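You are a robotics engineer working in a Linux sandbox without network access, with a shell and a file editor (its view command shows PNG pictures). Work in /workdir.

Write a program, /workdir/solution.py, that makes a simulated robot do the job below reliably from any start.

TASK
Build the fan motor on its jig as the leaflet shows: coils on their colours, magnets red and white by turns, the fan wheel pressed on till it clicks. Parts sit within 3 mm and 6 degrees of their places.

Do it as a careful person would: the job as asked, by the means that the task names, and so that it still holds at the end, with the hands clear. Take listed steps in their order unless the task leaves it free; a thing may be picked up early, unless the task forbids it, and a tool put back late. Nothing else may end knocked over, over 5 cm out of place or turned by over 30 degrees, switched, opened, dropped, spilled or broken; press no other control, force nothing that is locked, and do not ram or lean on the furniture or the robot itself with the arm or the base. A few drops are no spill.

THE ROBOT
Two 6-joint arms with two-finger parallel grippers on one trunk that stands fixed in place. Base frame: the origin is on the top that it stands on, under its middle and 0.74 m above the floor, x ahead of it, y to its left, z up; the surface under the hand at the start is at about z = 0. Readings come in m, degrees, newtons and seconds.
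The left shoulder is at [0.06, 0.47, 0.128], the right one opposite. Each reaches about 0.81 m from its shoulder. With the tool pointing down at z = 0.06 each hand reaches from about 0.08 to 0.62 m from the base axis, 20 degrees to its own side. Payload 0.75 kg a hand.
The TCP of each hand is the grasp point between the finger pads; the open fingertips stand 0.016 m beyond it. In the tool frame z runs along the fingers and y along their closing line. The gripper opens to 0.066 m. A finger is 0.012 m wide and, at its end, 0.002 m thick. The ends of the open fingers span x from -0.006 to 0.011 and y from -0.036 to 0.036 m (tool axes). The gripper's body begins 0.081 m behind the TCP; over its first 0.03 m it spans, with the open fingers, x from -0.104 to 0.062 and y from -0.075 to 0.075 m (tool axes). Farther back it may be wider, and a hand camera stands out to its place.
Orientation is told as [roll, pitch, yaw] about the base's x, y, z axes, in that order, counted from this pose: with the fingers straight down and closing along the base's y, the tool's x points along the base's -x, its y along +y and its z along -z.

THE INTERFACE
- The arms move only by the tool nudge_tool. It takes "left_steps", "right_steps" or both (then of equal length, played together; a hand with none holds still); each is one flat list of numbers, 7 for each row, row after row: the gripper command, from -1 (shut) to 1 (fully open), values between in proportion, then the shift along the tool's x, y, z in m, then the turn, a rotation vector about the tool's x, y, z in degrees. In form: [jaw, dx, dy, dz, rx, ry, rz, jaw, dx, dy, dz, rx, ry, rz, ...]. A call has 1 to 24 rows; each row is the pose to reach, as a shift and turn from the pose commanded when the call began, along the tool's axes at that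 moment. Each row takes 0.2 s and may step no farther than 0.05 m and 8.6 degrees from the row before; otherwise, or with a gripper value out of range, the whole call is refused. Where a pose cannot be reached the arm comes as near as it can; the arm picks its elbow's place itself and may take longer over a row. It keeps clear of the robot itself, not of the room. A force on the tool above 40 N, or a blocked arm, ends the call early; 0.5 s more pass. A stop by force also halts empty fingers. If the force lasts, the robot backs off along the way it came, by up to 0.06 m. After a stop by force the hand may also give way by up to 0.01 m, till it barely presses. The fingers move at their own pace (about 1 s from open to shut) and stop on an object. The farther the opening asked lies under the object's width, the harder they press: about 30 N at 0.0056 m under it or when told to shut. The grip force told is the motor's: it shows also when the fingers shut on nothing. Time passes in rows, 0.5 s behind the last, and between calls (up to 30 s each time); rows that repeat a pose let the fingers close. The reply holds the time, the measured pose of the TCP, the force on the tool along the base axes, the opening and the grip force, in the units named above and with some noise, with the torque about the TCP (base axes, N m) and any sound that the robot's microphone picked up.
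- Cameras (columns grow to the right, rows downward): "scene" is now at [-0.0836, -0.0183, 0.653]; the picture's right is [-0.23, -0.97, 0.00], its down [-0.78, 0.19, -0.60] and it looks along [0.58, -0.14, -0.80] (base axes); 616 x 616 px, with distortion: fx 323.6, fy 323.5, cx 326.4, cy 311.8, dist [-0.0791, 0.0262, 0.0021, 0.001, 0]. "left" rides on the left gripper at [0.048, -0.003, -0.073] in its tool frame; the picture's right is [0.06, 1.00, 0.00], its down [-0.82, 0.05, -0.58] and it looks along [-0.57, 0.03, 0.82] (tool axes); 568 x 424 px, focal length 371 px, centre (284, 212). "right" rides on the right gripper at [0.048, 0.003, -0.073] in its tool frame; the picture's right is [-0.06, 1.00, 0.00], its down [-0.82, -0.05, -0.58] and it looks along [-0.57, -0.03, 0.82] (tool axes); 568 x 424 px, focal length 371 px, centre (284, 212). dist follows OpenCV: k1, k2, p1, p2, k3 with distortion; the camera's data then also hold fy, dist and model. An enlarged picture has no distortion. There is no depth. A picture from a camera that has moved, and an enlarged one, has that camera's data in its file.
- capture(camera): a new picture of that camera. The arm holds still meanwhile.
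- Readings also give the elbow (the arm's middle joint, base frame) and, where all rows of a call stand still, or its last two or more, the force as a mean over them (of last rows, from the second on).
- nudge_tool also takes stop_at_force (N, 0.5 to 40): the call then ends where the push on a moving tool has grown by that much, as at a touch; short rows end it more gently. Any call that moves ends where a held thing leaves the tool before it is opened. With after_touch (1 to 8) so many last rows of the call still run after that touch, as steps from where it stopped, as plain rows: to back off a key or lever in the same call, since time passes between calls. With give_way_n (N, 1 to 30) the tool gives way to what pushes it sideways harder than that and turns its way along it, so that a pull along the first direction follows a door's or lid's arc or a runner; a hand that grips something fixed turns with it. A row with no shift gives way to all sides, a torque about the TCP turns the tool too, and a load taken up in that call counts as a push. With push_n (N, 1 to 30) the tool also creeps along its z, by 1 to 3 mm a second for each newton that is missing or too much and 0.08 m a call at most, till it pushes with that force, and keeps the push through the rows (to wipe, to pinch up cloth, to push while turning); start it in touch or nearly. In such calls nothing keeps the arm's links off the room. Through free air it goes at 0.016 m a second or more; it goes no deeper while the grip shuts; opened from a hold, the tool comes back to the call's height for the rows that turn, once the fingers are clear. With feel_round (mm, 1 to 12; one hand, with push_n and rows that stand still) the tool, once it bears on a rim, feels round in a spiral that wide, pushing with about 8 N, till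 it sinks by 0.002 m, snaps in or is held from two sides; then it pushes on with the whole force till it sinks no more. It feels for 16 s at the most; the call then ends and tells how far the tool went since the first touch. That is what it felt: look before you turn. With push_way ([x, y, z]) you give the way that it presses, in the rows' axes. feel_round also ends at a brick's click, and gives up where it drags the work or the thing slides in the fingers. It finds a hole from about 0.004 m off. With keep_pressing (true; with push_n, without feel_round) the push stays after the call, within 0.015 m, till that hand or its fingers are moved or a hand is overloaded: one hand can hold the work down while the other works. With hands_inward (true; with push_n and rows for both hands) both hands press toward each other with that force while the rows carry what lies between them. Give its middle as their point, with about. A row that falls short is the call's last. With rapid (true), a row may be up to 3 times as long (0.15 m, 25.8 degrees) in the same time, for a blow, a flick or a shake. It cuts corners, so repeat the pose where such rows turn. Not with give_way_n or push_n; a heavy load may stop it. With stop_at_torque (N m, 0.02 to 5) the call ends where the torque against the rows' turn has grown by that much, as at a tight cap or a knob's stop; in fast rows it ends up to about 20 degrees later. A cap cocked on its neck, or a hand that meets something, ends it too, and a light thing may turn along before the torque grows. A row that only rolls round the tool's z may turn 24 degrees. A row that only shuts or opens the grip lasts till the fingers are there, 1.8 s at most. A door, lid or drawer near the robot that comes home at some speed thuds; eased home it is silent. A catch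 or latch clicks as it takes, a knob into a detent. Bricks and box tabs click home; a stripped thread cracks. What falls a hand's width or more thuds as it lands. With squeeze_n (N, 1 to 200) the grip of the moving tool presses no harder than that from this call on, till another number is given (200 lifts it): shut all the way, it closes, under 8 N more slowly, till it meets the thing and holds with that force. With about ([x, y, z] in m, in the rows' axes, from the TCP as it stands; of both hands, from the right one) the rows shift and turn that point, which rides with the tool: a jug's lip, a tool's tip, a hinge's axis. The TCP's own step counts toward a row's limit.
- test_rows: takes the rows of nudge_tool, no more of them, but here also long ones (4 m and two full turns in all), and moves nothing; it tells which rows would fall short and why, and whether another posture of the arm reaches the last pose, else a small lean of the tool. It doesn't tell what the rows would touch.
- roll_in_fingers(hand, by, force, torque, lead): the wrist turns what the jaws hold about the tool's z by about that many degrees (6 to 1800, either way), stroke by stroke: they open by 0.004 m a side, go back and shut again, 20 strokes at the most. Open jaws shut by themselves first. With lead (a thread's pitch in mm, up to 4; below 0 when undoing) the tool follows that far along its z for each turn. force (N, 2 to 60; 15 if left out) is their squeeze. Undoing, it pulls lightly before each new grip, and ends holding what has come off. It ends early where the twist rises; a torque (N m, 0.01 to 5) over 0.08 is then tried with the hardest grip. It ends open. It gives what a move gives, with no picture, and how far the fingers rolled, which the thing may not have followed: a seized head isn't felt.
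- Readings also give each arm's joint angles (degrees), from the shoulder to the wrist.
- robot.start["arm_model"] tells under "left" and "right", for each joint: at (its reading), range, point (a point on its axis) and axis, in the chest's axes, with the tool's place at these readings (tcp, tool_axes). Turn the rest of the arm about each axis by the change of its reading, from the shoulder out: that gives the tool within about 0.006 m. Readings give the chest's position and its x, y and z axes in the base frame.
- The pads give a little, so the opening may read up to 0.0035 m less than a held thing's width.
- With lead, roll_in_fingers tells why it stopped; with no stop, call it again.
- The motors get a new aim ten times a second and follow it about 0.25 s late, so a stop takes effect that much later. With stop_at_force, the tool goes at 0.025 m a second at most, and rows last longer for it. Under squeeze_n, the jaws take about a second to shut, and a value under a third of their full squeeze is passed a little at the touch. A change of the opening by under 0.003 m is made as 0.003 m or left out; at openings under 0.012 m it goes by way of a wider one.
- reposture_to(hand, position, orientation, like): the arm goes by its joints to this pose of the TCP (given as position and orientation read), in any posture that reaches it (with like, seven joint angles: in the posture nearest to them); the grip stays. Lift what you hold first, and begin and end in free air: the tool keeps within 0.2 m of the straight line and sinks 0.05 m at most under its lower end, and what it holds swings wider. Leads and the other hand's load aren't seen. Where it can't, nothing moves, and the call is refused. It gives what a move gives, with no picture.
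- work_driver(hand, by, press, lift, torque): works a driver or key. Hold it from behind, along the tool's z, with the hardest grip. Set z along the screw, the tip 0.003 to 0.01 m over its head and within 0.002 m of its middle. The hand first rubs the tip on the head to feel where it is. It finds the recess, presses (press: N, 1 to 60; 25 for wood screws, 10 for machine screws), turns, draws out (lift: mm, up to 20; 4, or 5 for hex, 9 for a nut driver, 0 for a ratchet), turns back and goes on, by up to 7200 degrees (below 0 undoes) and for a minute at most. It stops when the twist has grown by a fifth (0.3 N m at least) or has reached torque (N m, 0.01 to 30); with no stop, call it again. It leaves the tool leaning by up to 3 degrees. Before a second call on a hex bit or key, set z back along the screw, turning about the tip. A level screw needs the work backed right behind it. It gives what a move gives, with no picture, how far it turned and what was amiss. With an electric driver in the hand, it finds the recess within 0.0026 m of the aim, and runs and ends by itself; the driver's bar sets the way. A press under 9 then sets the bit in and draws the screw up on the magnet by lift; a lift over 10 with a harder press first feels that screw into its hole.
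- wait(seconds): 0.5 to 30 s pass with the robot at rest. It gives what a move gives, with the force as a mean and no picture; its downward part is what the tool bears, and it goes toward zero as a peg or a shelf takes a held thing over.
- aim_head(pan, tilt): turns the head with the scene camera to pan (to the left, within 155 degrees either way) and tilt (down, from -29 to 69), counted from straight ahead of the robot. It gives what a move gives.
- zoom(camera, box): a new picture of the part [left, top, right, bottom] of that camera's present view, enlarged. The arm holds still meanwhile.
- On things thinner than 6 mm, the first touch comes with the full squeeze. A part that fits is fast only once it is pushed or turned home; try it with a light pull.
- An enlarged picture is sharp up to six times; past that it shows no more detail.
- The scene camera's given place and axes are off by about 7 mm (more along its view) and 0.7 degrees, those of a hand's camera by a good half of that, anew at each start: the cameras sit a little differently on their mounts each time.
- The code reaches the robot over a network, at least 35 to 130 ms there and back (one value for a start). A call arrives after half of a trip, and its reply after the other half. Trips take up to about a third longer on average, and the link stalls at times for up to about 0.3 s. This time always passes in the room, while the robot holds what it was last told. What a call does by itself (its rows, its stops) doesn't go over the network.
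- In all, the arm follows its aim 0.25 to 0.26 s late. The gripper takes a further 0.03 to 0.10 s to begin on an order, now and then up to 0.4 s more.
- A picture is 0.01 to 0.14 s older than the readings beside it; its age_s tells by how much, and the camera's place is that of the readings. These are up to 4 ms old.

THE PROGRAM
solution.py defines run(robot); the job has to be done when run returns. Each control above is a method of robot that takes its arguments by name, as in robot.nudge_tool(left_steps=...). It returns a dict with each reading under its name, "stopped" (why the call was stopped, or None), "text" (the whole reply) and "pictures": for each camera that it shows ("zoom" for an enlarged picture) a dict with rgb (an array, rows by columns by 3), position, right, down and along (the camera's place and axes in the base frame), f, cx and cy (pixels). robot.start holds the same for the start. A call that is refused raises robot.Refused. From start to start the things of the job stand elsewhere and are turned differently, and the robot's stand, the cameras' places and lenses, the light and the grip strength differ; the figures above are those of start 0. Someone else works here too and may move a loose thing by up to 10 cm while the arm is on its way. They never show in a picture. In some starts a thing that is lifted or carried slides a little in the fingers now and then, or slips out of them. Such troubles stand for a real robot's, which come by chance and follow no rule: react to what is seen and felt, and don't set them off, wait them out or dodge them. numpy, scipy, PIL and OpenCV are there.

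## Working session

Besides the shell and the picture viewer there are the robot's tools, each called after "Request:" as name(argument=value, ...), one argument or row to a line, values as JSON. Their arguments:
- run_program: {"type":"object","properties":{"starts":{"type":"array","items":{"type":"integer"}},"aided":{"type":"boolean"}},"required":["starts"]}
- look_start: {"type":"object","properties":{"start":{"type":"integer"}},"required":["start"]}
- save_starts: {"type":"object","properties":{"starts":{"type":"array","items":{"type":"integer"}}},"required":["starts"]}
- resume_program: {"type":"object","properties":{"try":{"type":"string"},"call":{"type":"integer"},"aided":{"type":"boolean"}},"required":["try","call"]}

Start 0 reads:
clock: 0.0
left_position: [0.332, 0.1199, 0.2135]
left_orientation: [1.1, 0.8, -0.3]
left_force: [0.3, 0.2, -0.6]
left_ft_torque: [-0.02, -0.01, -0.02]
left_finger_gap: 0.0659
left_gripper_force: 0.0
left_joint angles: [52.2, 17.8, 0.0, 68.8, 0.0, 94.7, 51.9]
left_elbow: [0.1508, 0.353, 0.395]
right_position: [0.3571, -0.2152, 0.2147]
right_orientation: [-0.6, 0.9, 0.3]
right_force: [-0.2, -0.5, -0.2]
right_ft_torque: [-0.02, 0.0, 0.01]
right_finger_gap: 0.0659
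right_gripper_force: 0.0
right_joint angles: [40.5, 6.9, 0.0, 83.9, 0.1, 90.3, 40.1]
right_elbow: [0.132, -0.408, 0.4189]
chest position: [0.0, -0.0001, 0.128]
chest axes: [[1.0, 0.0, 0.0], [0.0, 1.0, 0.0], [0.0, 0.0, 1.0]]
head pan, tilt: [-13.5, 53.4]
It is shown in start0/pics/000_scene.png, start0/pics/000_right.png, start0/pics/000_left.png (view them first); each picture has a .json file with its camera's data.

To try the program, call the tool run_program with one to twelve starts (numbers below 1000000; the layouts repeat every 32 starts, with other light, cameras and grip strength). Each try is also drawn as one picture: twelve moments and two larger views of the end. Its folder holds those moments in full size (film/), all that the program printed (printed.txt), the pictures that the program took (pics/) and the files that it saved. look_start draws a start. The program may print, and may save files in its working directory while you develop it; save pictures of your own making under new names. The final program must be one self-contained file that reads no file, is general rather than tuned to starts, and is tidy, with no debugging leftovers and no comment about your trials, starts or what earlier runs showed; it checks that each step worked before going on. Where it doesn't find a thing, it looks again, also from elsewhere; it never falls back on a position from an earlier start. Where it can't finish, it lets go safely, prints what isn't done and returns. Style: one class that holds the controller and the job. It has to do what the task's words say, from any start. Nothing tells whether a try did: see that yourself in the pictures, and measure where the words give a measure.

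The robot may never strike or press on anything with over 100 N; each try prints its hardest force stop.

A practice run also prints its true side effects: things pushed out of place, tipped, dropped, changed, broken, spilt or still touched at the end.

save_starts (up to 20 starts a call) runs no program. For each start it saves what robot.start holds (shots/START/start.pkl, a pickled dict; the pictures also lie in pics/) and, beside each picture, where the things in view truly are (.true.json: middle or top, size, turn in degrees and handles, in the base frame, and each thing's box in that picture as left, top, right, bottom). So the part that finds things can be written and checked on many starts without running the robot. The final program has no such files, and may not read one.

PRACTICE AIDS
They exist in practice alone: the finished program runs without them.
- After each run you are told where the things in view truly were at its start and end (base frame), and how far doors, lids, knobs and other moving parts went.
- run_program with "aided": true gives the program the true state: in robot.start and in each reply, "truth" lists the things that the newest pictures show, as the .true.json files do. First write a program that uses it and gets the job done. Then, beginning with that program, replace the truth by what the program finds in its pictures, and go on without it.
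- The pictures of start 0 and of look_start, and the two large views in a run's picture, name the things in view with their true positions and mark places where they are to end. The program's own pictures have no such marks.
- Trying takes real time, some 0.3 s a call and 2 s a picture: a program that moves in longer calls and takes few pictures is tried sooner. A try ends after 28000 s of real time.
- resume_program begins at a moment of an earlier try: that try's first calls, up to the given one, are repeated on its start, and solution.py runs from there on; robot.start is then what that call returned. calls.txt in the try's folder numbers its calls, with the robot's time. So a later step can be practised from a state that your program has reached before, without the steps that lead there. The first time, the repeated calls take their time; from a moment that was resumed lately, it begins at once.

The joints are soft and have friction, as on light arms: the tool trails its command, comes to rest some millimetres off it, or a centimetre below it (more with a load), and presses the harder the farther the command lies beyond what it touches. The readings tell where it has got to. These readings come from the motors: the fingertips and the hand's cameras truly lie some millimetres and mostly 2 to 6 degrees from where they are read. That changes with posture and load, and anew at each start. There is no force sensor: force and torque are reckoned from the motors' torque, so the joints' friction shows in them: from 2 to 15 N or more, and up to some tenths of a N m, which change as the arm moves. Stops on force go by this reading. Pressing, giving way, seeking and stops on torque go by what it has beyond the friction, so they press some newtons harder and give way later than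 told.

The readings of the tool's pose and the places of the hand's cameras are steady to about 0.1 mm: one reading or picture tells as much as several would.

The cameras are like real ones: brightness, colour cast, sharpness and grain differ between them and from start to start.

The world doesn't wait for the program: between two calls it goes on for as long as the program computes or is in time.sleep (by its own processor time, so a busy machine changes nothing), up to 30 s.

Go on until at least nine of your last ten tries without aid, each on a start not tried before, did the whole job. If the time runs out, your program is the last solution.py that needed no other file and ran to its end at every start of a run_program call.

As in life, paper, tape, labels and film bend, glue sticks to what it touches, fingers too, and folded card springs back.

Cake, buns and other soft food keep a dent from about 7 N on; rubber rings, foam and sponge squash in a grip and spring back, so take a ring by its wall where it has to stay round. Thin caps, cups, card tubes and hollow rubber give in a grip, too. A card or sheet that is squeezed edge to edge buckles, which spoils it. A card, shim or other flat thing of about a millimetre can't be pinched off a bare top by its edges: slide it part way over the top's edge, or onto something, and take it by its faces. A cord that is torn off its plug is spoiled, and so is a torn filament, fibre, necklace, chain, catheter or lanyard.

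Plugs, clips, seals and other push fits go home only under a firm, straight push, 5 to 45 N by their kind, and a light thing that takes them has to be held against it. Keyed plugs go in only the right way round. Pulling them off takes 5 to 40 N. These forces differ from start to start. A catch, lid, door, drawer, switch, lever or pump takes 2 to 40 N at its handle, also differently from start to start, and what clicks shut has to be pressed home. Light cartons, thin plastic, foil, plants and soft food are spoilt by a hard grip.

```bash
cd /workdir; ls -laR . | head -50; cat start0/pics/*.json; nproc; free -g; python3 -c "import cv2, scipy, numpy; print(cv2.__version__, scipy.__version__, numpy.__version__)"
```

```text
.:
total 16
drwxr-xr-x  4 agent agent 4096 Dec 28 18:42 .
drwxr-xr-x 22 root  root  4096 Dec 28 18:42 ..
drwxr-xr-x  2 agent agent 4096 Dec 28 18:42 pics
drwxr-xr-x  3 agent agent 4096 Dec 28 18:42 start0

./pics:
total 8
drwxr-xr-x 2 agent agent 4096 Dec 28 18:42 .
drwxr-xr-x 4 agent agent 4096 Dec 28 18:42 ..

./start0:
total 12
drwxr-xr-x 3 agent agent 4096 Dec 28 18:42 .
drwxr-xr-x 4 agent agent 4096 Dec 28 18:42 ..
drwxr-xr-x 2 agent agent 4096 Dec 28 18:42 pics

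./start0/pics:
total 1152
drwxr-xr-x 2 agent agent   4096 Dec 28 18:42 .
drwxr-xr-x 3 agent agent   4096 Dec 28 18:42 ..
-rw-r--r-- 1 agent agent    196 Jan  1  1970 000_left.json
-rw-r--r-- 1 agent agent 375242 Jan  1  1970 000_left.png
-rw-r--r-- 1 agent agent    200 Jan  1  1970 000_right.json
-rw-r--r-- 1 agent agent 256434 Jan  1  1970 000_right.png
-rw-r--r-- 1 agent agent    276 Jan  1  1970 000_scene.json
-rw-r--r-- 1 agent agent 521373 Jan  1  1970 000_scene.png
{"position": [0.2856, 0.116, 0.2868], "right": [-0.0543, 0.9983, 0.019], "down": [0.8242, 0.0341, 0.5654], "along": [0.5638, 0.0464, -0.8247], "f": 370.6, "cx": 284.0, "cy": 212.0, "age_s": 0.052}{"position": [0.3102, -0.2124, 0.2878], "right": [0.0539, 0.9985, -0.0113], "down": [0.8252, -0.0382, 0.5636], "along": [0.5623, -0.0397, -0.826], "f": 370.6, "cx": 284.0, "cy": 212.0, "age_s": 0.034}{"position": [-0.0836, -0.0183, 0.653], "right": [-0.2328, -0.9725, 0.0], "down": [-0.7812, 0.187, -0.5955], "along": [0.5792, -0.1386, -0.8033], "f": 323.6, "cx": 326.4, "cy": 311.8, "fy": 323.5, "dist": [-0.0791, 0.0262, 0.0021, 0.001, 0], "model": "radial", "age_s": 0.028}2
               total        used        free      shared  buff/cache   available
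Mem:               3           0           3           0           0           3
Swap:              0           0           0
4.12.0 1.16.1 2.3.5
```

View /workdir/start0/pics/000_scene.png

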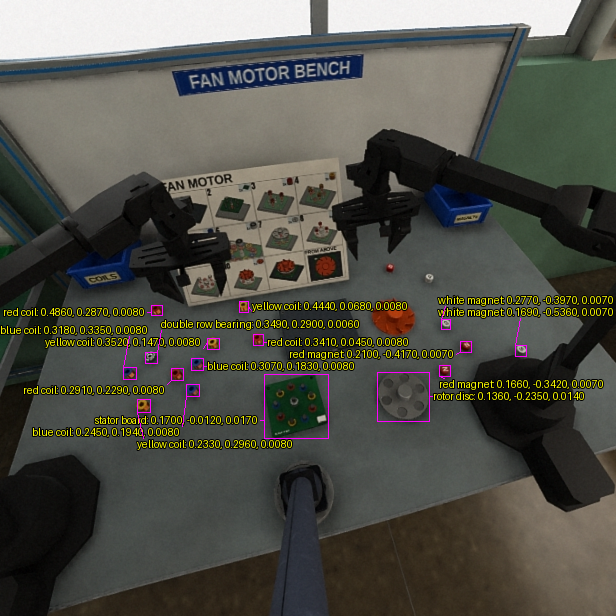

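View /workdir/start0/pics/000_right.png

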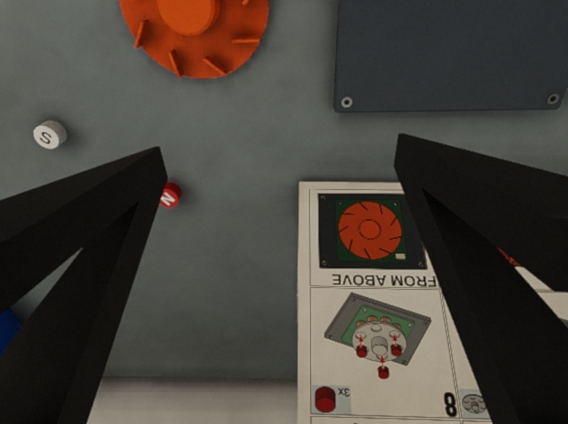

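View /workdir/start0/pics/000_left.png

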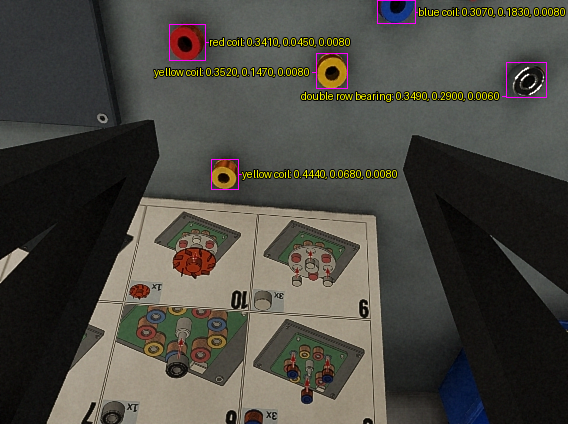

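Request:
save_starts(
  starts=[0,1,2,3,4,5,6,7,8,9,10,11],
)

```text
shots/0: start.pkl, pics/000_scene.true.json, pics/000_right.true.json, pics/000_left.true.json
shots/1: start.pkl, pics/000_scene.true.json, pics/000_right.true.json, pics/000_left.true.json
shots/2: start.pkl, pics/000_scene.true.json, pics/000_right.true.json, pics/000_left.true.json
shots/3: start.pkl, pics/000_scene.true.json, pics/000_right.true.json, pics/000_left.true.json
shots/4: start.pkl, pics/000_scene.true.json, pics/000_right.true.json, pics/000_left.true.json
shots/5: start.pkl, pics/000_scene.true.json, pics/000_right.true.json, pics/000_left.true.json
shots/6: start.pkl, pics/000_scene.true.json, pics/000_right.true.json, pics/000_left.true.json
shots/7: start.pkl, pics/000_scene.true.json, pics/000_right.true.json, pics/000_left.true.json
shots/8: start.pkl, pics/000_scene.true.json, pics/000_right.true.json, pics/000_left.true.json
shots/9: start.pkl, pics/000_scene.true.json, pics/000_right.true.json, pics/000_left.true.json
shots/10: start.pkl, pics/000_scene.true.json, pics/000_right.true.json, pics/000_left.true.json
shots/11: start.pkl, pics/000_scene.true.json, pics/000_right.true.json, pics/000_left.true.json
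```

```bash
cd /workdir; cat > solution.py <<'EOF'
import numpy as np, pickle
def run(robot):
    s = robot.start
    print({k:(v if k!='pictures' else list(v)) for k,v in s.items()})
    for box in ([150,150,350,320],[160,160,260,260],[240,150,350,250],[170,220,270,320],[250,210,350,310],[250,360,345,455],[360,350,450,440],[230,290,370,400]):
        r = robot.zoom(camera='scene', box=box)
    print(r['text'])
    print({k:(v if k!='rgb' else v.shape) for k,v in r['pictures']['zoom'].items()})
EOF
```

```text
(no output)
```

Request:
run_program(
  starts=[0],
  aided=true,
)

```text
start 0: the program ran to its end; ended at 1 s after 8 calls; force stops 0; side effects: none; picture: runs/002_start0/film.png
truly, at the start (base frame, m): stator board middle [0.17, -0.012, 0.017], turned 92.0 degrees; red coil middle [0.341, 0.045, 0.008], turned -57.0 degrees; yellow coil middle [0.444, 0.068, 0.008], turned -79.0 degrees; blue coil middle [0.307, 0.183, 0.008], turned 11.0 degrees; red coil middle [0.291, 0.229, 0.008], turned -114.0 degrees; yellow coil middle [0.352, 0.147, 0.008], turned 53.0 degrees; blue coil middle [0.245, 0.194, 0.008], turned -102.0 degrees; red coil middle [0.486, 0.287, 0.008], turned 32.0 degrees; yellow coil middle [0.233, 0.296, 0.008], turned -66.0 degrees; blue coil middle [0.318, 0.335, 0.008], turned -37.0 degrees; double row bearing middle [0.349, 0.29, 0.006], turned 116.0 degrees; rotor disc middle [0.136, -0.235, 0.014], turned 36.0 degrees; red magnet middle [0.166, -0.342, 0.007], turned 170.0 degrees; white magnet middle [0.169, -0.536, 0.007], turned -168.0 degrees; red magnet middle [0.21, -0.417, 0.007], turned -76.0 degrees; white magnet middle [0.277, -0.397, 0.007], turned -77.0 degrees
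truly, at the end (base frame, m): stator board middle [0.17, -0.012, 0.017], turned 92.0 degrees; red coil middle [0.341, 0.045, 0.008], turned -57.0 degrees; yellow coil middle [0.444, 0.068, 0.008], turned -79.0 degrees; blue coil middle [0.307, 0.183, 0.008], turned 11.0 degrees; red coil middle [0.291, 0.229, 0.008], turned -114.0 degrees; yellow coil middle [0.352, 0.147, 0.008], turned 53.0 degrees; blue coil middle [0.245, 0.194, 0.008], turned -102.0 degrees; red coil middle [0.486, 0.287, 0.008], turned 32.0 degrees; yellow coil middle [0.233, 0.296, 0.008], turned -66.0 degrees; blue coil middle [0.318, 0.335, 0.008], turned -37.0 degrees; double row bearing middle [0.349, 0.29, 0.006], turned 116.0 degrees; rotor disc middle [0.136, -0.235, 0.014], turned 36.0 degrees; red magnet middle [0.166, -0.342, 0.007], turned 170.0 degrees; white magnet middle [0.169, -0.536, 0.007], turned -168.0 degrees; red magnet middle [0.21, -0.417, 0.007], turned -76.0 degrees; white magnet middle [0.277, -0.397, 0.007], turned -77.0 degrees
tor disc', 'centre': [0.136, -0.235, 0.014], 'size': [0.104, 0.105, 0.027], 'yaw': 36.0, 'tilt': 0, 'foot_top_z': [0.0, 0.027]}, {'name': 'red magnet', 'centre': [0.166, -0.342, 0.007], 'size': [0.02, 0.02, 0.014], 'yaw': 170.0, 'tilt': 0, 'foot_top_z': [0.0, 0.014]}, {'name': 'white magnet', 'centre': [0.169, -0.536, 0.007], 'size': [0.02, 0.02, 0.014], 'yaw': -168.0, 'tilt': 0, 'foot_top_z': [0.0, 0.014]}, {'name': 'red magnet', 'centre': [0.21, -0.417, 0.007], 'size': [0.02, 0.02, 0.014], 'yaw': -76.0, 'tilt': 0, 'foot_top_z': [0.0, 0.014]}, {'name': 'white magnet', 'centre': [0.277, -0.397, 0.007], 'size': [0.02, 0.02, 0.014], 'yaw': -77.0, 'tilt': 0, 'foot_top_z': [0.0, 0.014]}], 'pictures': ['scene', 'right', 'left'], 'arm_model': {'left':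 {'at': [52.19, 17.82, 0.0, 68.82, -0.02, 94.68, 51.86], 'range': [[-175.0, 175.0], [-104.0, 70.0], [0.0, 0.0], [2.0, 178.0], [-175.0, 175.0], [-105.0, 126.0], [-175.0, 175.0]], 'point': [[0.06, 0.47, -0.048], [0.06, 0.47, 0.0], [0.06, 0.47, 0.0], [0.151, 0.3527, 0.2674], [0.2734, 0.1949, 0.2792], [0.3346, 0.1161, 0.285], [0.3332, 0.118, 0.1803]], 'axis': [[0.0, 0.0, -1.0], [0.79, 0.6131, 0.0], [0.0, 0.0, 0.0], [0.79, 0.6131, 0.0], [-0.612, 0.7887, -0.0587], [0.79, 0.6131, 0.0004], [0.0138, -0.0184, 0.9997]], 'slides': [False, False, False, False, False, False, False], 'tcp': [0.3319, 0.1198, 0.0853], 'tool_axes': [[-0.9999, 0.0048, 0.0131], [0.0051, 0.9998, 0.0183], [-0.013, 0.0184, -0.9997]]}, 'right': {'at': [40.53, 6.91, 0.0, 83.89, 0.12, 90.28, 40.13], 'range': [[-175.0, 175.0], [-104.0, 70.0], [0.0, 0.0], [2.0, 178.0], [-175.0, 175.0], [-105.0, 126.0], [-175.0, 175.0]], 'point': [[0.06, -0.47, -0.048], [0.06, -0.47, 0.0], [0.06, -0.47, 0.0], [0.1324, -0.4081, 0.2907], [0.2844, -0.2782, 0.2879], [0.3604, -0.2132, 0.2865], [0.3587, -0.2143, 0.1818]], 'axis': [[0.0, 0.0, 1.0], [-0.6498, 0.7601, 0.0], [0.0, 0.0, 0.0], [-0.6498, 0.7601, 0.0], [0.76, 0.6497, -0.0138], [-0.6498, 0.7601, 0.0021], [-0.0156, -0.0105, -0.9998]], 'slides': [False, False, False, False, False, False, False], 'tcp': [0.3573, -0.2153, 0.0868], 'tool_axes': [[-0.9999, -0.006, 0.0149], [-0.0062, 0.9999, -0.0104], [-0.0148, -0.0105, -0.9998]]}}}
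4.36 times; it has an f, cx and cy of its own
{'position': array([-0.0836, -0.0183,  0.653 ]), 'right': array([-0.2328, -0.9725,  0.    ]), 'down': array([-0.7812,  0.187 , -0.5955]), 'along': array([ 0.5792, -0.1386, -0.8033]), 'f': 1409.7, 'cx': 425.2, 'cy': 161.6, 'age_s': 0.02, 'rgb': (616, 616, 3)}
```

```bash
cd /workdir; ls -R runs | head -60; cat runs/002_start0/calls.txt; cat shots/0/pics/000_scene.true.json; head -c 1500 runs/002_start0/printed.txt
```

```text
runs:
002_start0

runs/002_start0:
calls.txt
film
film.png
pics
printed.txt
solution.py

runs/002_start0/film:
00_0s.png
01_0s.png
02_0s.png
03_0s.png
04_0s.png
05_0s.png
06_1s.png
07_1s.png
08_1s.png
09_1s.png
10_1s.png
11_1s.png

runs/002_start0/pics:
000_left.json
000_left.png
000_right.json
000_right.png
000_scene.json
000_scene.png
001_zoom.json
001_zoom.png
002_zoom.json
002_zoom.png
003_zoom.json
003_zoom.png
004_zoom.json
004_zoom.png
005_zoom.json
005_zoom.png
006_zoom.json
006_zoom.png
007_zoom.json
007_zoom.png
008_zoom.json
008_zoom.png
1 0.1 s zoom
2 0.2 s zoom
3 0.4 s zoom
4 0.6 s zoom
5 0.7 s zoom
6 0.8 s zoom
7 1.0 s zoom
8 1.1 s zoom
{"time_s": 0.0, "things": [{"name": "stator board", "centre": [0.17, -0.012, 0.017], "size": [0.112, 0.112, 0.034], "yaw": 92.0, "tilt": 0, "foot_top_z": [0.0, 0.035], "box": [264, 374, 328, 438]}, {"name": "red coil", "centre": [0.341, 0.045, 0.008], "size": [0.021, 0.02, 0.016], "yaw": -57.0, "tilt": 0, "foot_top_z": [0.0, 0.016], "box": [253, 334, 263, 345]}, {"name": "yellow coil", "centre": [0.444, 0.068, 0.008], "size": [0.021, 0.02, 0.016], "yaw": -79.0, "tilt": 0, "foot_top_z": [0.0, 0.016], "box": [239, 301, 248, 312]}, {"name": "blue coil", "centre": [0.307, 0.183, 0.008], "size": [0.021, 0.02, 0.016], "yaw": 11.0, "tilt": 0, "foot_top_z": [0.0, 0.016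], "box": [191, 358, 203, 370]}, {"name": "red coil", "centre": [0.291, 0.229, 0.008], "size": [0.021, 0.02, 0.016], "yaw": -114.0, "tilt": 0, "foot_top_z": [0.0, 0.016], "box": [171, 368, 183, 380]}, {"name": "yellow coil", "centre": [0.352, 0.147, 0.008], "size": [0.021, 0.02, 0.016], "yaw": 53.0, "tilt": 0, "foot_top_z": [0.0, 0.016], "box": [207, 338, 219, 349]}, {"name": "blue coil", "centre": [0.245, 0.194, 0.008], "size": [0.021, 0.02, 0.016], "yaw": -102.0, "tilt": 0, "foot_top_z": [0.0, 0.016], "box": [186, 384, 199, 396]}, {"name": "red coil", "centre": [0.486, 0.287, 0.008], "size": [0.021, 0.02, 0.016], "yaw": 32.0, "tilt": 0, "foot_top_z": [0.0, 0.016], "box": [151, 305, 162, 315]}, {"name": "yellow coil", "centre": [0.233, 0.296, 0.008], "size": [0.021, 0.02, 0.016], "yaw": -66.0, "tilt": 0, "foot_top_z": [0.0, 0.016], "box": [137, 399, 150, 412]}, {"name": "blue coil", "centre": [0.318, 0.335, 0.008], "size": [0.021, 0.02, 0.016], "yaw": -37.0, "tilt": 0, "foot_top_z": [0.0, 0.016], "box": [123, 367, 136, 379]}, {"name": "double row bearing", "centre": [0.349, 0.29, 0.006], "size": [0.022, 0.021, 0.012], "yaw": 116.0, "tilt": 0, "foot_top_z": [0.0, 0.012], "box": [145, 352, 157, 363]}, {"name": "rotor disc", "centre": [0.136, -0.235, 0.014], "size": [0.104, 0.105, 0.027], "yaw": 36.0, "tilt": 0, "foot_top_z": [0.0, 0.027], "box": [377, 372, 429, 421]}, {"name": "red magnet", "centre": [0.166, -0.342, 0.007], "size": [0.02, 0.02, 0.014], "yaw": 170.0, "tilt": 0, "foot_top_z": [0.0, 0.014], "box": [439, 365, 450, 376]}, {"name": "white magnet", "centre": [0.169, -0.536, 0.007], "size": [0.02, 0.02, 0.014], "yaw": -168.0, "tilt": 0, "foot_top_z": [0.0, 0.014], "box": [515, 345, 526, 356]}, {"name": "red magnet", "centre": [0.21, -0.417, 0.007], "size": [0.02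, 0.02, 0.014], "yaw": -76.0, "tilt": 0, "foot_top_z": [0.0, 0.014], "box": [460, 341, 471, 352]}, {"name": "white magnet", "centre": [0.277, -0.397, 0.007], "size": [0.02, 0.02, 0.014], "yaw": -77.0, "tilt": 0, "foot_top_z": [0.0, 0.014], "box": [441, 319, 450, 329]}]}{'stopped': None, 'text': 'clock: 0.0\nleft_position: [0.332, 0.1199, 0.2135]\nleft_orientation: [1.1, 0.8, -0.3]\nleft_force: [0.3, 0.2, -0.6]\nleft_ft_torque: [-0.02, -0.01, -0.02]\nleft_finger_gap: 0.0659\nleft_gripper_force: 0.0\nleft_joint angles: [52.2, 17.8, 0.0, 68.8, 0.0, 94.7, 51.9]\nleft_elbow: [0.1508, 0.353, 0.395]\nright_position: [0.3571, -0.2152, 0.2147]\nright_orientation: [-0.6, 0.9, 0.3]\nright_force: [-0.2, -0.5, -0.2]\nright_ft_torque: [-0.02, 0.0, 0.01]\nright_finger_gap: 0.0659\nright_gripper_force: 0.0\nright_joint angles: [40.5, 6.9, 0.0, 83.9, 0.1, 90.3, 40.1]\nright_elbow: [0.132, -0.408, 0.4189]\nchest position: [0.0, -0.0001, 0.128]\nchest axes: [[1.0, 0.0, 0.0], [0.0, 1.0, 0.0], [0.0, 0.0, 1.0]]\nhead pan, tilt: [-13.5, 53.4]', 'clock': 0.0, 'left_position': [0.332, 0.1199, 0.2135], 'left_orientation': [1.1, 0.8, -0.3], 'left_force': [0.3, 0.2, -0.6], 'left_ft_torque': [-0.02, -0.01, -0.02], 'left_finger_gap': 0.0659, 'left_gripper_force': 0.0, 'left_joint angles': [52.2, 17.8, 0.0, 68.8, 0.0, 94.7, 51.9], 'left_elbow': [0.1508, 0.353, 0.395], 'right_position': [0.3571, -0.2152, 0.2147], 'right_orientation': [-0.6, 0.9, 0.3], 'right_force': [-0.2, -0.5, -0.2], 'right_ft_torque': [-0.02, 0.0, 0.01], 'right_finger_gap': 0.0659, 'right_gripper_force': 0.0, 'right_joint angles': [40.5, 6.9, 0.0, 83.9, 0.1, 90.3, 40.1], 'right_elbow': [0.132, -0.408, 0.4189], 'chest position': [0.0, -0.0001, 0.128], 'chest axes': [[1.0, 0.0, 0.0], [0.0, 1.0, 0.0], [0.
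```

View /workdir/runs/002_start0/pics/001_zoom.png

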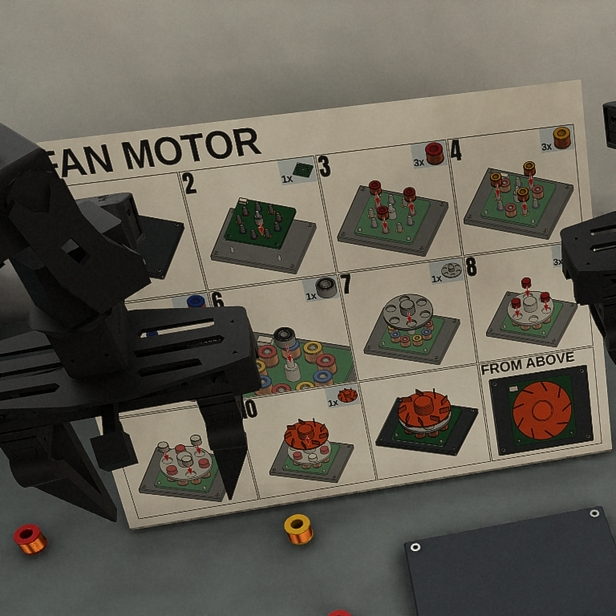

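View /workdir/runs/002_start0/pics/006_zoom.png

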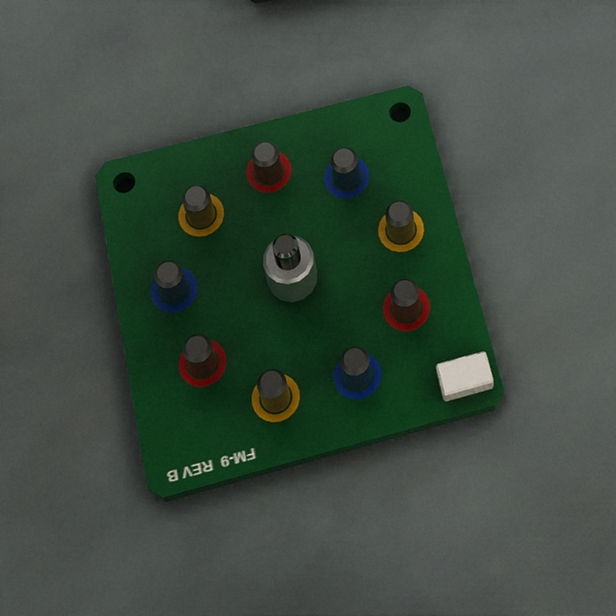

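View /workdir/runs/002_start0/pics/007_zoom.png

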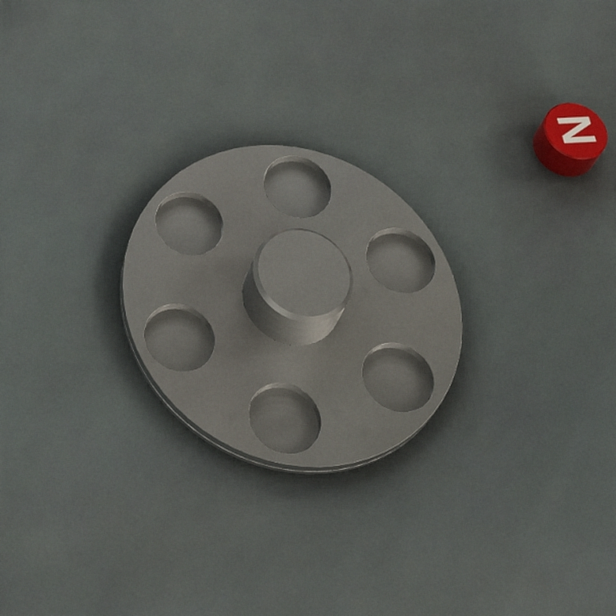

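View /workdir/runs/002_start0/film.png

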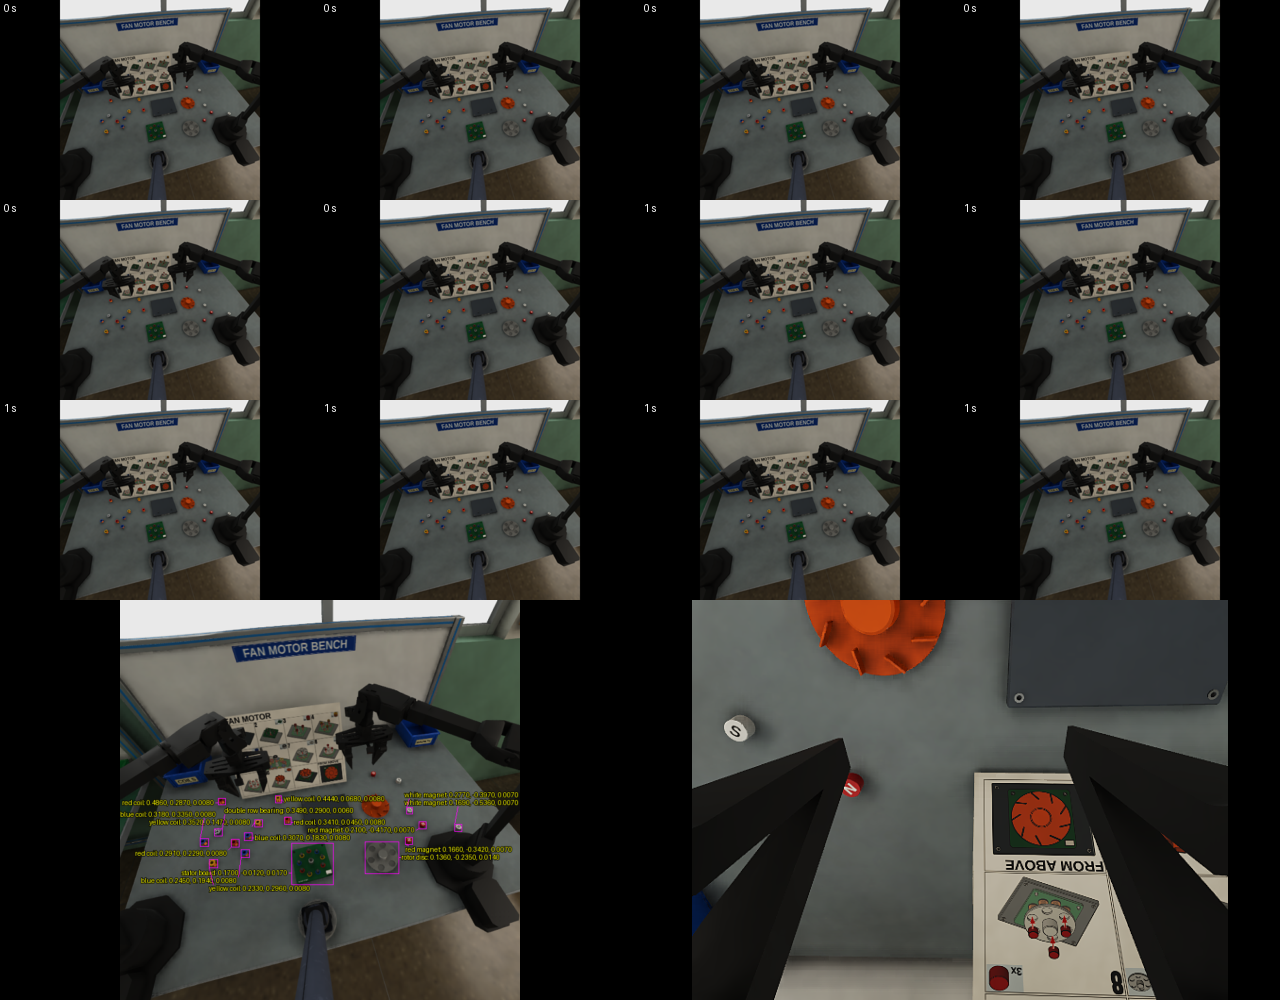

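```bash
cd /workdir; cat > montage.py <<'EOF'
import sys, cv2, numpy as np
def montage(paths, cols, out, scale=1.0):
    ims=[cv2.imread(p) if isinstance(p,str) else p for p in paths]
    h=max(i.shape[0] for i in ims); w=max(i.shape[1] for i in ims)
    rows=(len(ims)+cols-1)//cols
    M=np.zeros((rows*h,cols*w,3),np.uint8)
    for k,i in enumerate(ims):
        M[(k//cols)*h:(k//cols)*h+i.shape[0],(k%cols)*w:(k%cols)*w+i.shape[1]]=i
    if scale!=1: M=cv2.resize(M,None,fx=scale,fy=scale,interpolation=cv2.INTER_AREA if scale<1 else cv2.INTER_CUBIC)
    cv2.imwrite(out,M)
if __name__=='__main__':
    montage(sys.argv[4:],int(sys.argv[2]),sys.argv[1],float(sys.argv[3]))
EOF
mkdir -p tmp; python3 - <<'EOF'
import pickle, numpy as np, cv2
from montage import montage
ims=[]
for s in range(1,7):
    d=pickle.load(open(f'shots/{s}/start.pkl','rb'))
    ims.append(d['pictures']['scene']['rgb'][100:520,:,::-1].copy())
montage(ims,2,'tmp/m.png')
import json
for s in range(12):
    d=pickle.load(open(f'shots/{s}/start.pkl','rb'))
    p=d['pictures']['scene']
    print(s,d['left_position'],d['right_position'],d['head pan, tilt'],p['position'],p['f'],p['rgb'].shape,d['pictures']['left']['f'],d['pictures']['left']['rgb'].shape, d['chest position'])
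    t=json.load(open(f'shots/{s}/pics/000_scene.true.json'))
    print('   ',[(x['name'][:7],x['centre'][:2],x['yaw']) if x['size'][0]>0.05 else (x['name'][:7],x['centre'][:2]) for x in t['things']])
EOF
```

```text
0 [0.332, 0.1199, 0.2135] [0.3571, -0.2152, 0.2147] [-13.5, 53.4] [-0.0836 -0.0183  0.653 ] 323.6 (616, 616, 3) 370.6 (424, 568, 3) [0.0, -0.0001, 0.128]
    [('stator ', [0.17, -0.012], 92.0), ('red coi', [0.341, 0.045]), ('yellow ', [0.444, 0.068]), ('blue co', [0.307, 0.183]), ('red coi', [0.291, 0.229]), ('yellow ', [0.352, 0.147]), ('blue co', [0.245, 0.194]), ('red coi', [0.486, 0.287]), ('yellow ', [0.233, 0.296]), ('blue co', [0.318, 0.335]), ('double ', [0.349, 0.29]), ('rotor d', [0.136, -0.235], 36.0), ('red mag', [0.166, -0.342]), ('white m', [0.169, -0.536]), ('red mag', [0.21, -0.417]), ('white m', [0.277, -0.397])]
1 [0.3285, 0.1297, 0.2138] [0.3295, -0.1235, 0.2133] [-3.7, 62.0] [-0.0921 -0.0044  0.642 ] 360.5 (616, 616, 3) 370.6 (424, 568, 3) [0.0001, -0.0001, 0.128]
    [('stator ', [0.251, 0.119], -124.0), ('red coi', [0.28, 0.365]), ('yellow ', [0.366, 0.131]), ('blue co', [0.479, 0.149]), ('red coi', [0.288, 0.301]), ('yellow ', [0.343, 0.347]), ('blue co', [0.224, 0.258]), ('red coi', [0.356, 0.406]), ('yellow ', [0.232, 0.388]), ('blue co', [0.155, 0.295]), ('double ', [0.25, -0.186]), ('rotor d', [0.127, -0.16], 162.0), ('red mag', [0.264, -0.402]), ('white m', [0.052, -0.345]), ('red mag', [0.426, -0.361]), ('white m', [0.233, -0.46])]
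2 [0.3771, 0.1792, 0.2135] [0.3347, -0.1073, 0.2131] [3.1, 64.9] [-0.0958  0.0035  0.6387] 296.9 (616, 616, 3) 370.6 (424, 568, 3) [-0.0001, -0.0001, 0.128]
    [('stator ', [0.152, 0.198], 5.0), ('red coi', [0.331, 0.252]), ('yellow ', [0.257, 0.178]), ('blue co', [0.411, 0.207]), ('red coi', [0.29, 0.222]), ('yellow ', [0.414, 0.346]), ('blue co', [0.293, 0.378]), ('red coi', [0.386, 0.421]), ('yellow ', [0.236, 0.369]), ('blue co', [0.27, 0.424]), ('double ', [0.023, 0.282]), ('rotor d', [0.166, 0.011], -136.0), ('red mag', [0.156, -0.265]), ('white m', [0.22, -0.302]), ('red mag', [0.247, -0.215]), ('white m', [0.22, -0.357])]
3 [0.3353, 0.1091, 0.2127] [0.3749, -0.1817, 0.2141] [-9.3, 68.8] [-0.1019 -0.0095  0.6346] 314.7 (616, 616, 3) 370.6 (424, 568, 3) [0.0003, -0.0, 0.1279]
    [('stator ', [0.387, 0.113], 1.0), ('red coi', [0.063, 0.065]), ('yellow ', [0.198, 0.168]), ('blue co', [0.259, 0.172]), ('red coi', [0.173, 0.239]), ('yellow ', [0.384, 0.328]), ('blue co', [0.111, 0.166]), ('red coi', [0.444, 0.282]), ('yellow ', [0.256, 0.246]), ('blue co', [0.346, 0.258]), ('double ', [0.151, -0.054]), ('rotor d', [0.121, -0.211], -38.0), ('red mag', [0.095, -0.351]), ('white m', [0.217, -0.392]), ('red mag', [0.165, -0.331]), ('white m', [0.255, -0.463])]
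4 [0.341, 0.0878, 0.2124] [0.2996, -0.1879, 0.2958] [-11.7, 56.3] [-0.0864 -0.0153  0.6492] 293.7 (616, 616, 3) 370.6 (424, 568, 3) [0.0001, 0.0001, 0.128]
    [('stator ', [0.373, 0.06], -59.0), ('red coi', [0.195, 0.129]), ('yellow ', [0.2, 0.198]), ('blue co', [0.286, 0.211]), ('red coi', [0.371, 0.208]), ('yellow ', [0.369, 0.268]), ('blue co', [0.19, 0.254]), ('red coi', [0.463, 0.3]), ('yellow ', [0.116, 0.258]), ('blue co', [0.325, 0.312]), ('double ', [0.196, -0.021]), ('rotor d', [0.528, -0.406], 92.0), ('red mag', [0.179, -0.351]), ('white m', [0.31, -0.497]), ('red mag', [0.273, -0.439]), ('white m', [0.323, -0.554])]
5 [0.2988, 0.1905, 0.2888] [0.3376, -0.098, 0.2129] [4.1, 68.8] [-0.1013  0.0043  0.6345] 259.7 (616, 616, 3) 370.6 (424, 568, 3) [-0.0, -0.0003, 0.128]
    [('stator ', [0.192, 0.066], -152.0), ('red coi', [0.378, 0.101]), ('yellow ', [0.351, 0.155]), ('blue co', [0.276, 0.197]), ('red coi', [0.345, 0.356]), ('yellow ', [0.326, 0.282]), ('blue co', [0.073, 0.241]), ('red coi', [0.465, 0.455]), ('yellow ', [0.239, 0.441]), ('blue co', [0.286, 0.484]), ('double ', [0.269, -0.158]), ('rotor d', [0.087, -0.134], -135.0), ('red mag', [0.305, -0.206]), ('white m', [0.188, -0.405]), ('red mag', [0.231, -0.28]), ('white m', [0.268, -0.372])]
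6 [0.3572, 0.2176, 0.2138] [0.2772, -0.0762, 0.2528] [5.2, 55.8] [-0.0844  0.0068  0.6499] 341.7 (616, 616, 3) 370.6 (424, 568, 3) [-0.0001, -0.0001, 0.128]
    [('stator ', [0.429, 0.205], 67.0), ('red coi', [0.199, 0.158]), ('yellow ', [0.246, 0.107]), ('blue co', [0.227, 0.241]), ('red coi', [0.346, 0.336]), ('yellow ', [0.312, 0.19]), ('blue co', [0.248, 0.305]), ('red coi', [0.457, 0.35]), ('yellow ', [0.236, 0.354]), ('blue co', [0.231, 0.463]), ('double ', [0.398, -0.128]), ('rotor d', [0.154, -0.119], -29.0), ('red mag', [0.141, -0.236]), ('white m', [0.274, -0.276]), ('red mag', [0.233, -0.308]), ('white m', [0.142, -0.314])]
7 [0.3391, 0.423, 0.3403] [0.3946, -0.4698, 0.202] [4.8, 68.8] [-0.1013  0.005   0.6346] 269.3 (616, 616, 3) 370.6 (424, 568, 3) [0.0, 0.0, 0.1279]
    [('stator ', [0.133, 0.114], 161.0), ('red coi', [0.241, 0.243]), ('yellow ', [0.336, 0.342]), ('blue co', [0.498, 0.357]), ('red coi', [0.427, 0.404]), ('yellow ', [0.323, 0.425]), ('blue co', [0.306, 0.285]), ('red coi', [0.23, 0.434]), ('yellow ', [0.345, 0.471]), ('blue co', [0.437, 0.452]), ('double ', [0.44, 0.573]), ('rotor d', [0.198, -0.061], 105.0), ('red mag', [0.065, -0.163]), ('white m', [0.171, -0.35]), ('red mag', [0.269, -0.189]), ('white m', [0.31, -0.322])]
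8 [0.338, 0.0996, 0.2123] [0.2982, -0.1891, 0.2774] [-14.0, 56.7] [-0.0874 -0.0181  0.6486] 364.2 (616, 616, 3) 370.6 (424, 568, 3) [0.0001, 0.0001, 0.1279]
    [('stator ', [0.518, 0.142], 33.0), ('red coi', [0.138, 0.02]), ('yellow ', [0.196, 0.164]), ('blue co', [0.244, 0.087]), ('red coi', [0.382, 0.14]), ('yellow ', [0.351, 0.205]), ('blue co', [0.111, 0.189]), ('red coi', [0.436, 0.246]), ('yellow ', [0.074, 0.265]), ('blue co', [0.296, 0.217]), ('double ', [0.256, -0.239]), ('rotor d', [0.503, -0.491], -89.0), ('red mag', [0.156, -0.341]), ('white m', [0.18, -0.455]), ('red mag', [0.279, -0.44]), ('white m', [0.279, -0.538])]
9 [0.3604, 0.2112, 0.2143] [0.3379, -0.0942, 0.2131] [-2.3, 54.8] [-0.083  -0.003   0.6512] 273.5 (616, 616, 3) 370.6 (424, 568, 3) [-0.0, 0.0002, 0.1281]
    [('stator ', [0.208, 0.101], -109.0), ('red coi', [0.073, 0.159]), ('yellow ', [0.332, 0.16]), ('blue co', [0.436, 0.202]), ('red coi', [0.348, 0.22]), ('yellow ', [0.477, 0.372]), ('blue co', [0.115, 0.353]), ('red coi', [0.45, 0.444]), ('yellow ', [0.384, 0.357]), ('blue co', [0.386, 0.447]), ('double ', [0.479, 0.008]), ('rotor d', [0.175, -0.069], 157.0), ('red mag', [0.165, -0.359]), ('white m', [0.296, -0.294]), ('red mag', [0.282, -0.115]), ('white m', [0.424, -0.243])]
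10 [0.3211, 0.1458, 0.2136] [0.3318, -0.1163, 0.2136] [-3.3, 54.7] [-0.083  -0.0045  0.6513] 309.5 (616, 616, 3) 370.6 (424, 568, 3) [-0.0, 0.0001, 0.1278]
    [('stator ', [0.411, 0.137], 78.0), ('red coi', [0.297, 0.185]), ('yellow ', [0.24, 0.209]), ('blue co', [0.35, 0.261]), ('red coi', [0.281, 0.273]), ('yellow ', [0.363, 0.314]), ('blue co', [0.155, 0.235]), ('red coi', [0.375, 0.354]), ('yellow ', [0.107, 0.237]), ('blue co', [0.196, 0.375]), ('double ', [0.147, -0.058]), ('rotor d', [0.299, -0.254], 159.0), ('red mag', [0.107, -0.233]), ('white m', [0.309, -0.395]), ('red mag', [0.253, -0.429]), ('white m', [0.174, -0.374])]
11 [0.3892, 0.4535, 0.283] [0.3945, -0.4696, 0.2018] [10.9, 51.9] [-0.0812  0.0152  0.6552] 271.4 (616, 616, 3) 370.6 (424, 568, 3) [-0.0001, -0.0, 0.1278]
    [('stator ', [0.185, 0.235], -169.0), ('red coi', [0.286, 0.353]), ('yellow ', [0.242, 0.396]), ('blue co', [0.346, 0.352]), ('red coi', [0.278, 0.477]), ('yellow ', [0.362, 0.296]), ('blue co', [0.186, 0.439]), ('red coi', [0.364, 0.512]), ('yellow ', [0.309, 0.543]), ('blue co', [0.192, 0.564]), ('double ', [0.321, 0.223]), ('rotor d', [0.504, -0.276], 65.0), ('red mag', [0.251, -0.295]), ('white m', [0.211, -0.237]), ('red mag', [0.365, -0.162]), ('white m', [0.135, -0.347])]
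```

View /workdir/tmp/m.png

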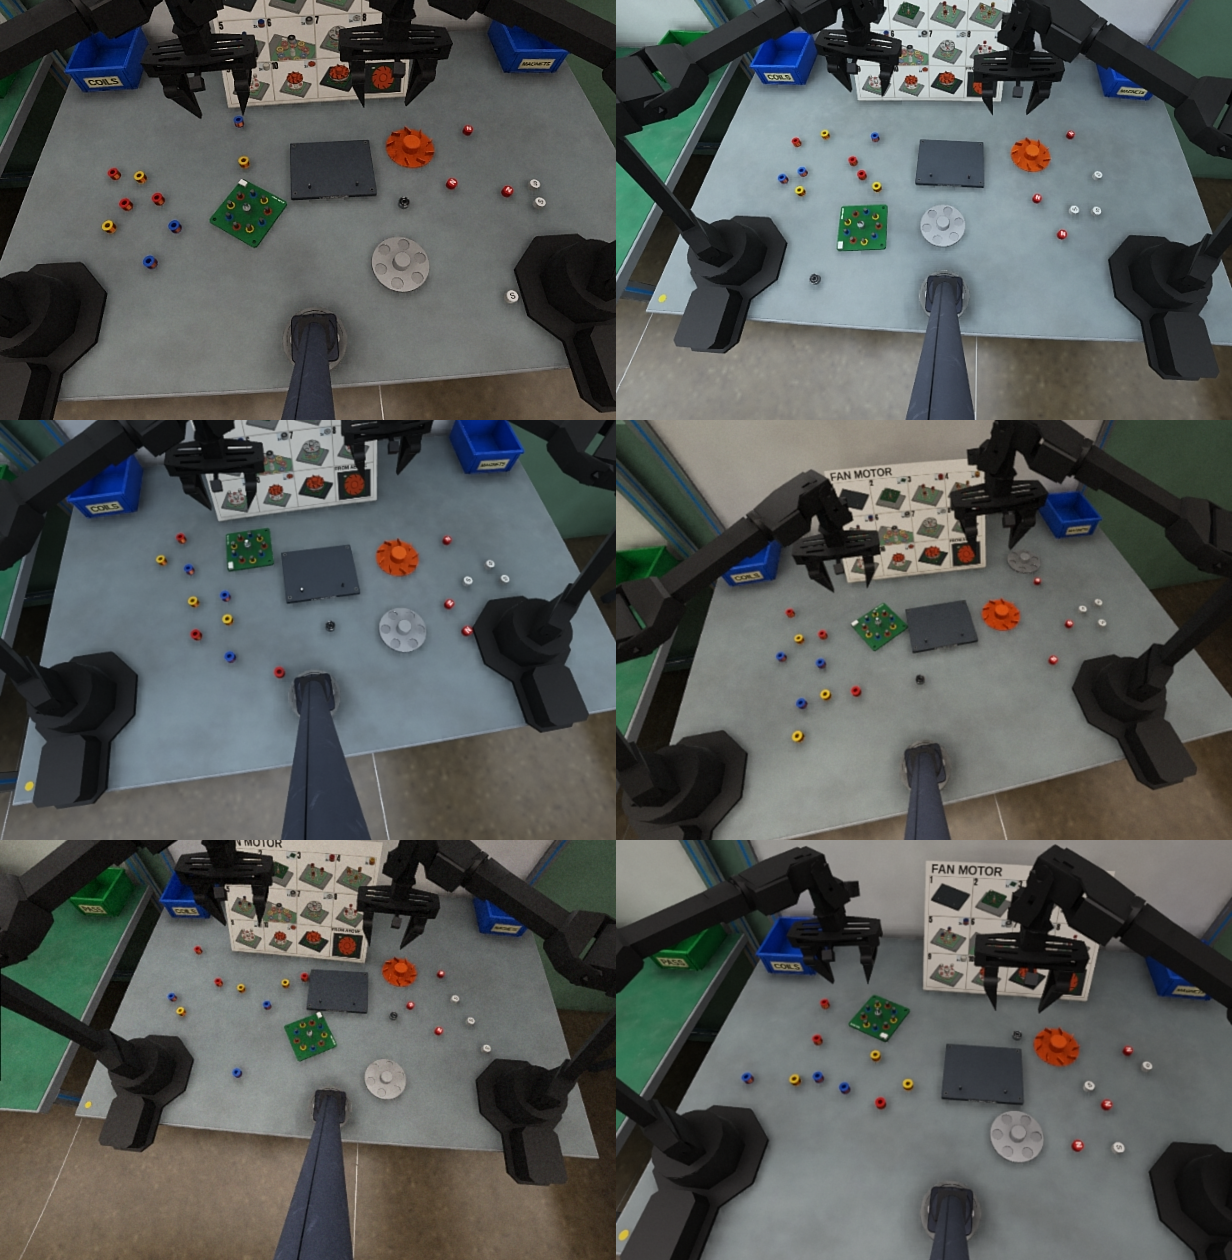

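```bash
cd /workdir; cat > solution.py <<'EOF'
import numpy as np, pickle
def run(robot):
    s = robot.start
    r = robot.reposture_to(hand='left', position=[0.33,0.42,0.25], orientation=[0,0,0])
    print(r['text']); print(list(r['pictures']))
    r = robot.reposture_to(hand='right', position=[0.33,-0.47,0.25], orientation=[0,0,0])
    print(r['text'])
    r = robot.capture(camera='scene')
    print([t['name'] for t in r['truth']])
    for box in ([150,150,350,320],[160,165,260,265],[240,150,350,260],[170,220,270,320],[250,210,350,310],[270,280,370,380],[350,280,440,370]):
        r = robot.zoom(camera='scene', box=box)
        print([t['name'] for t in r['truth']])
    print(r['text'])
EOF
```

```text
(no output)
```

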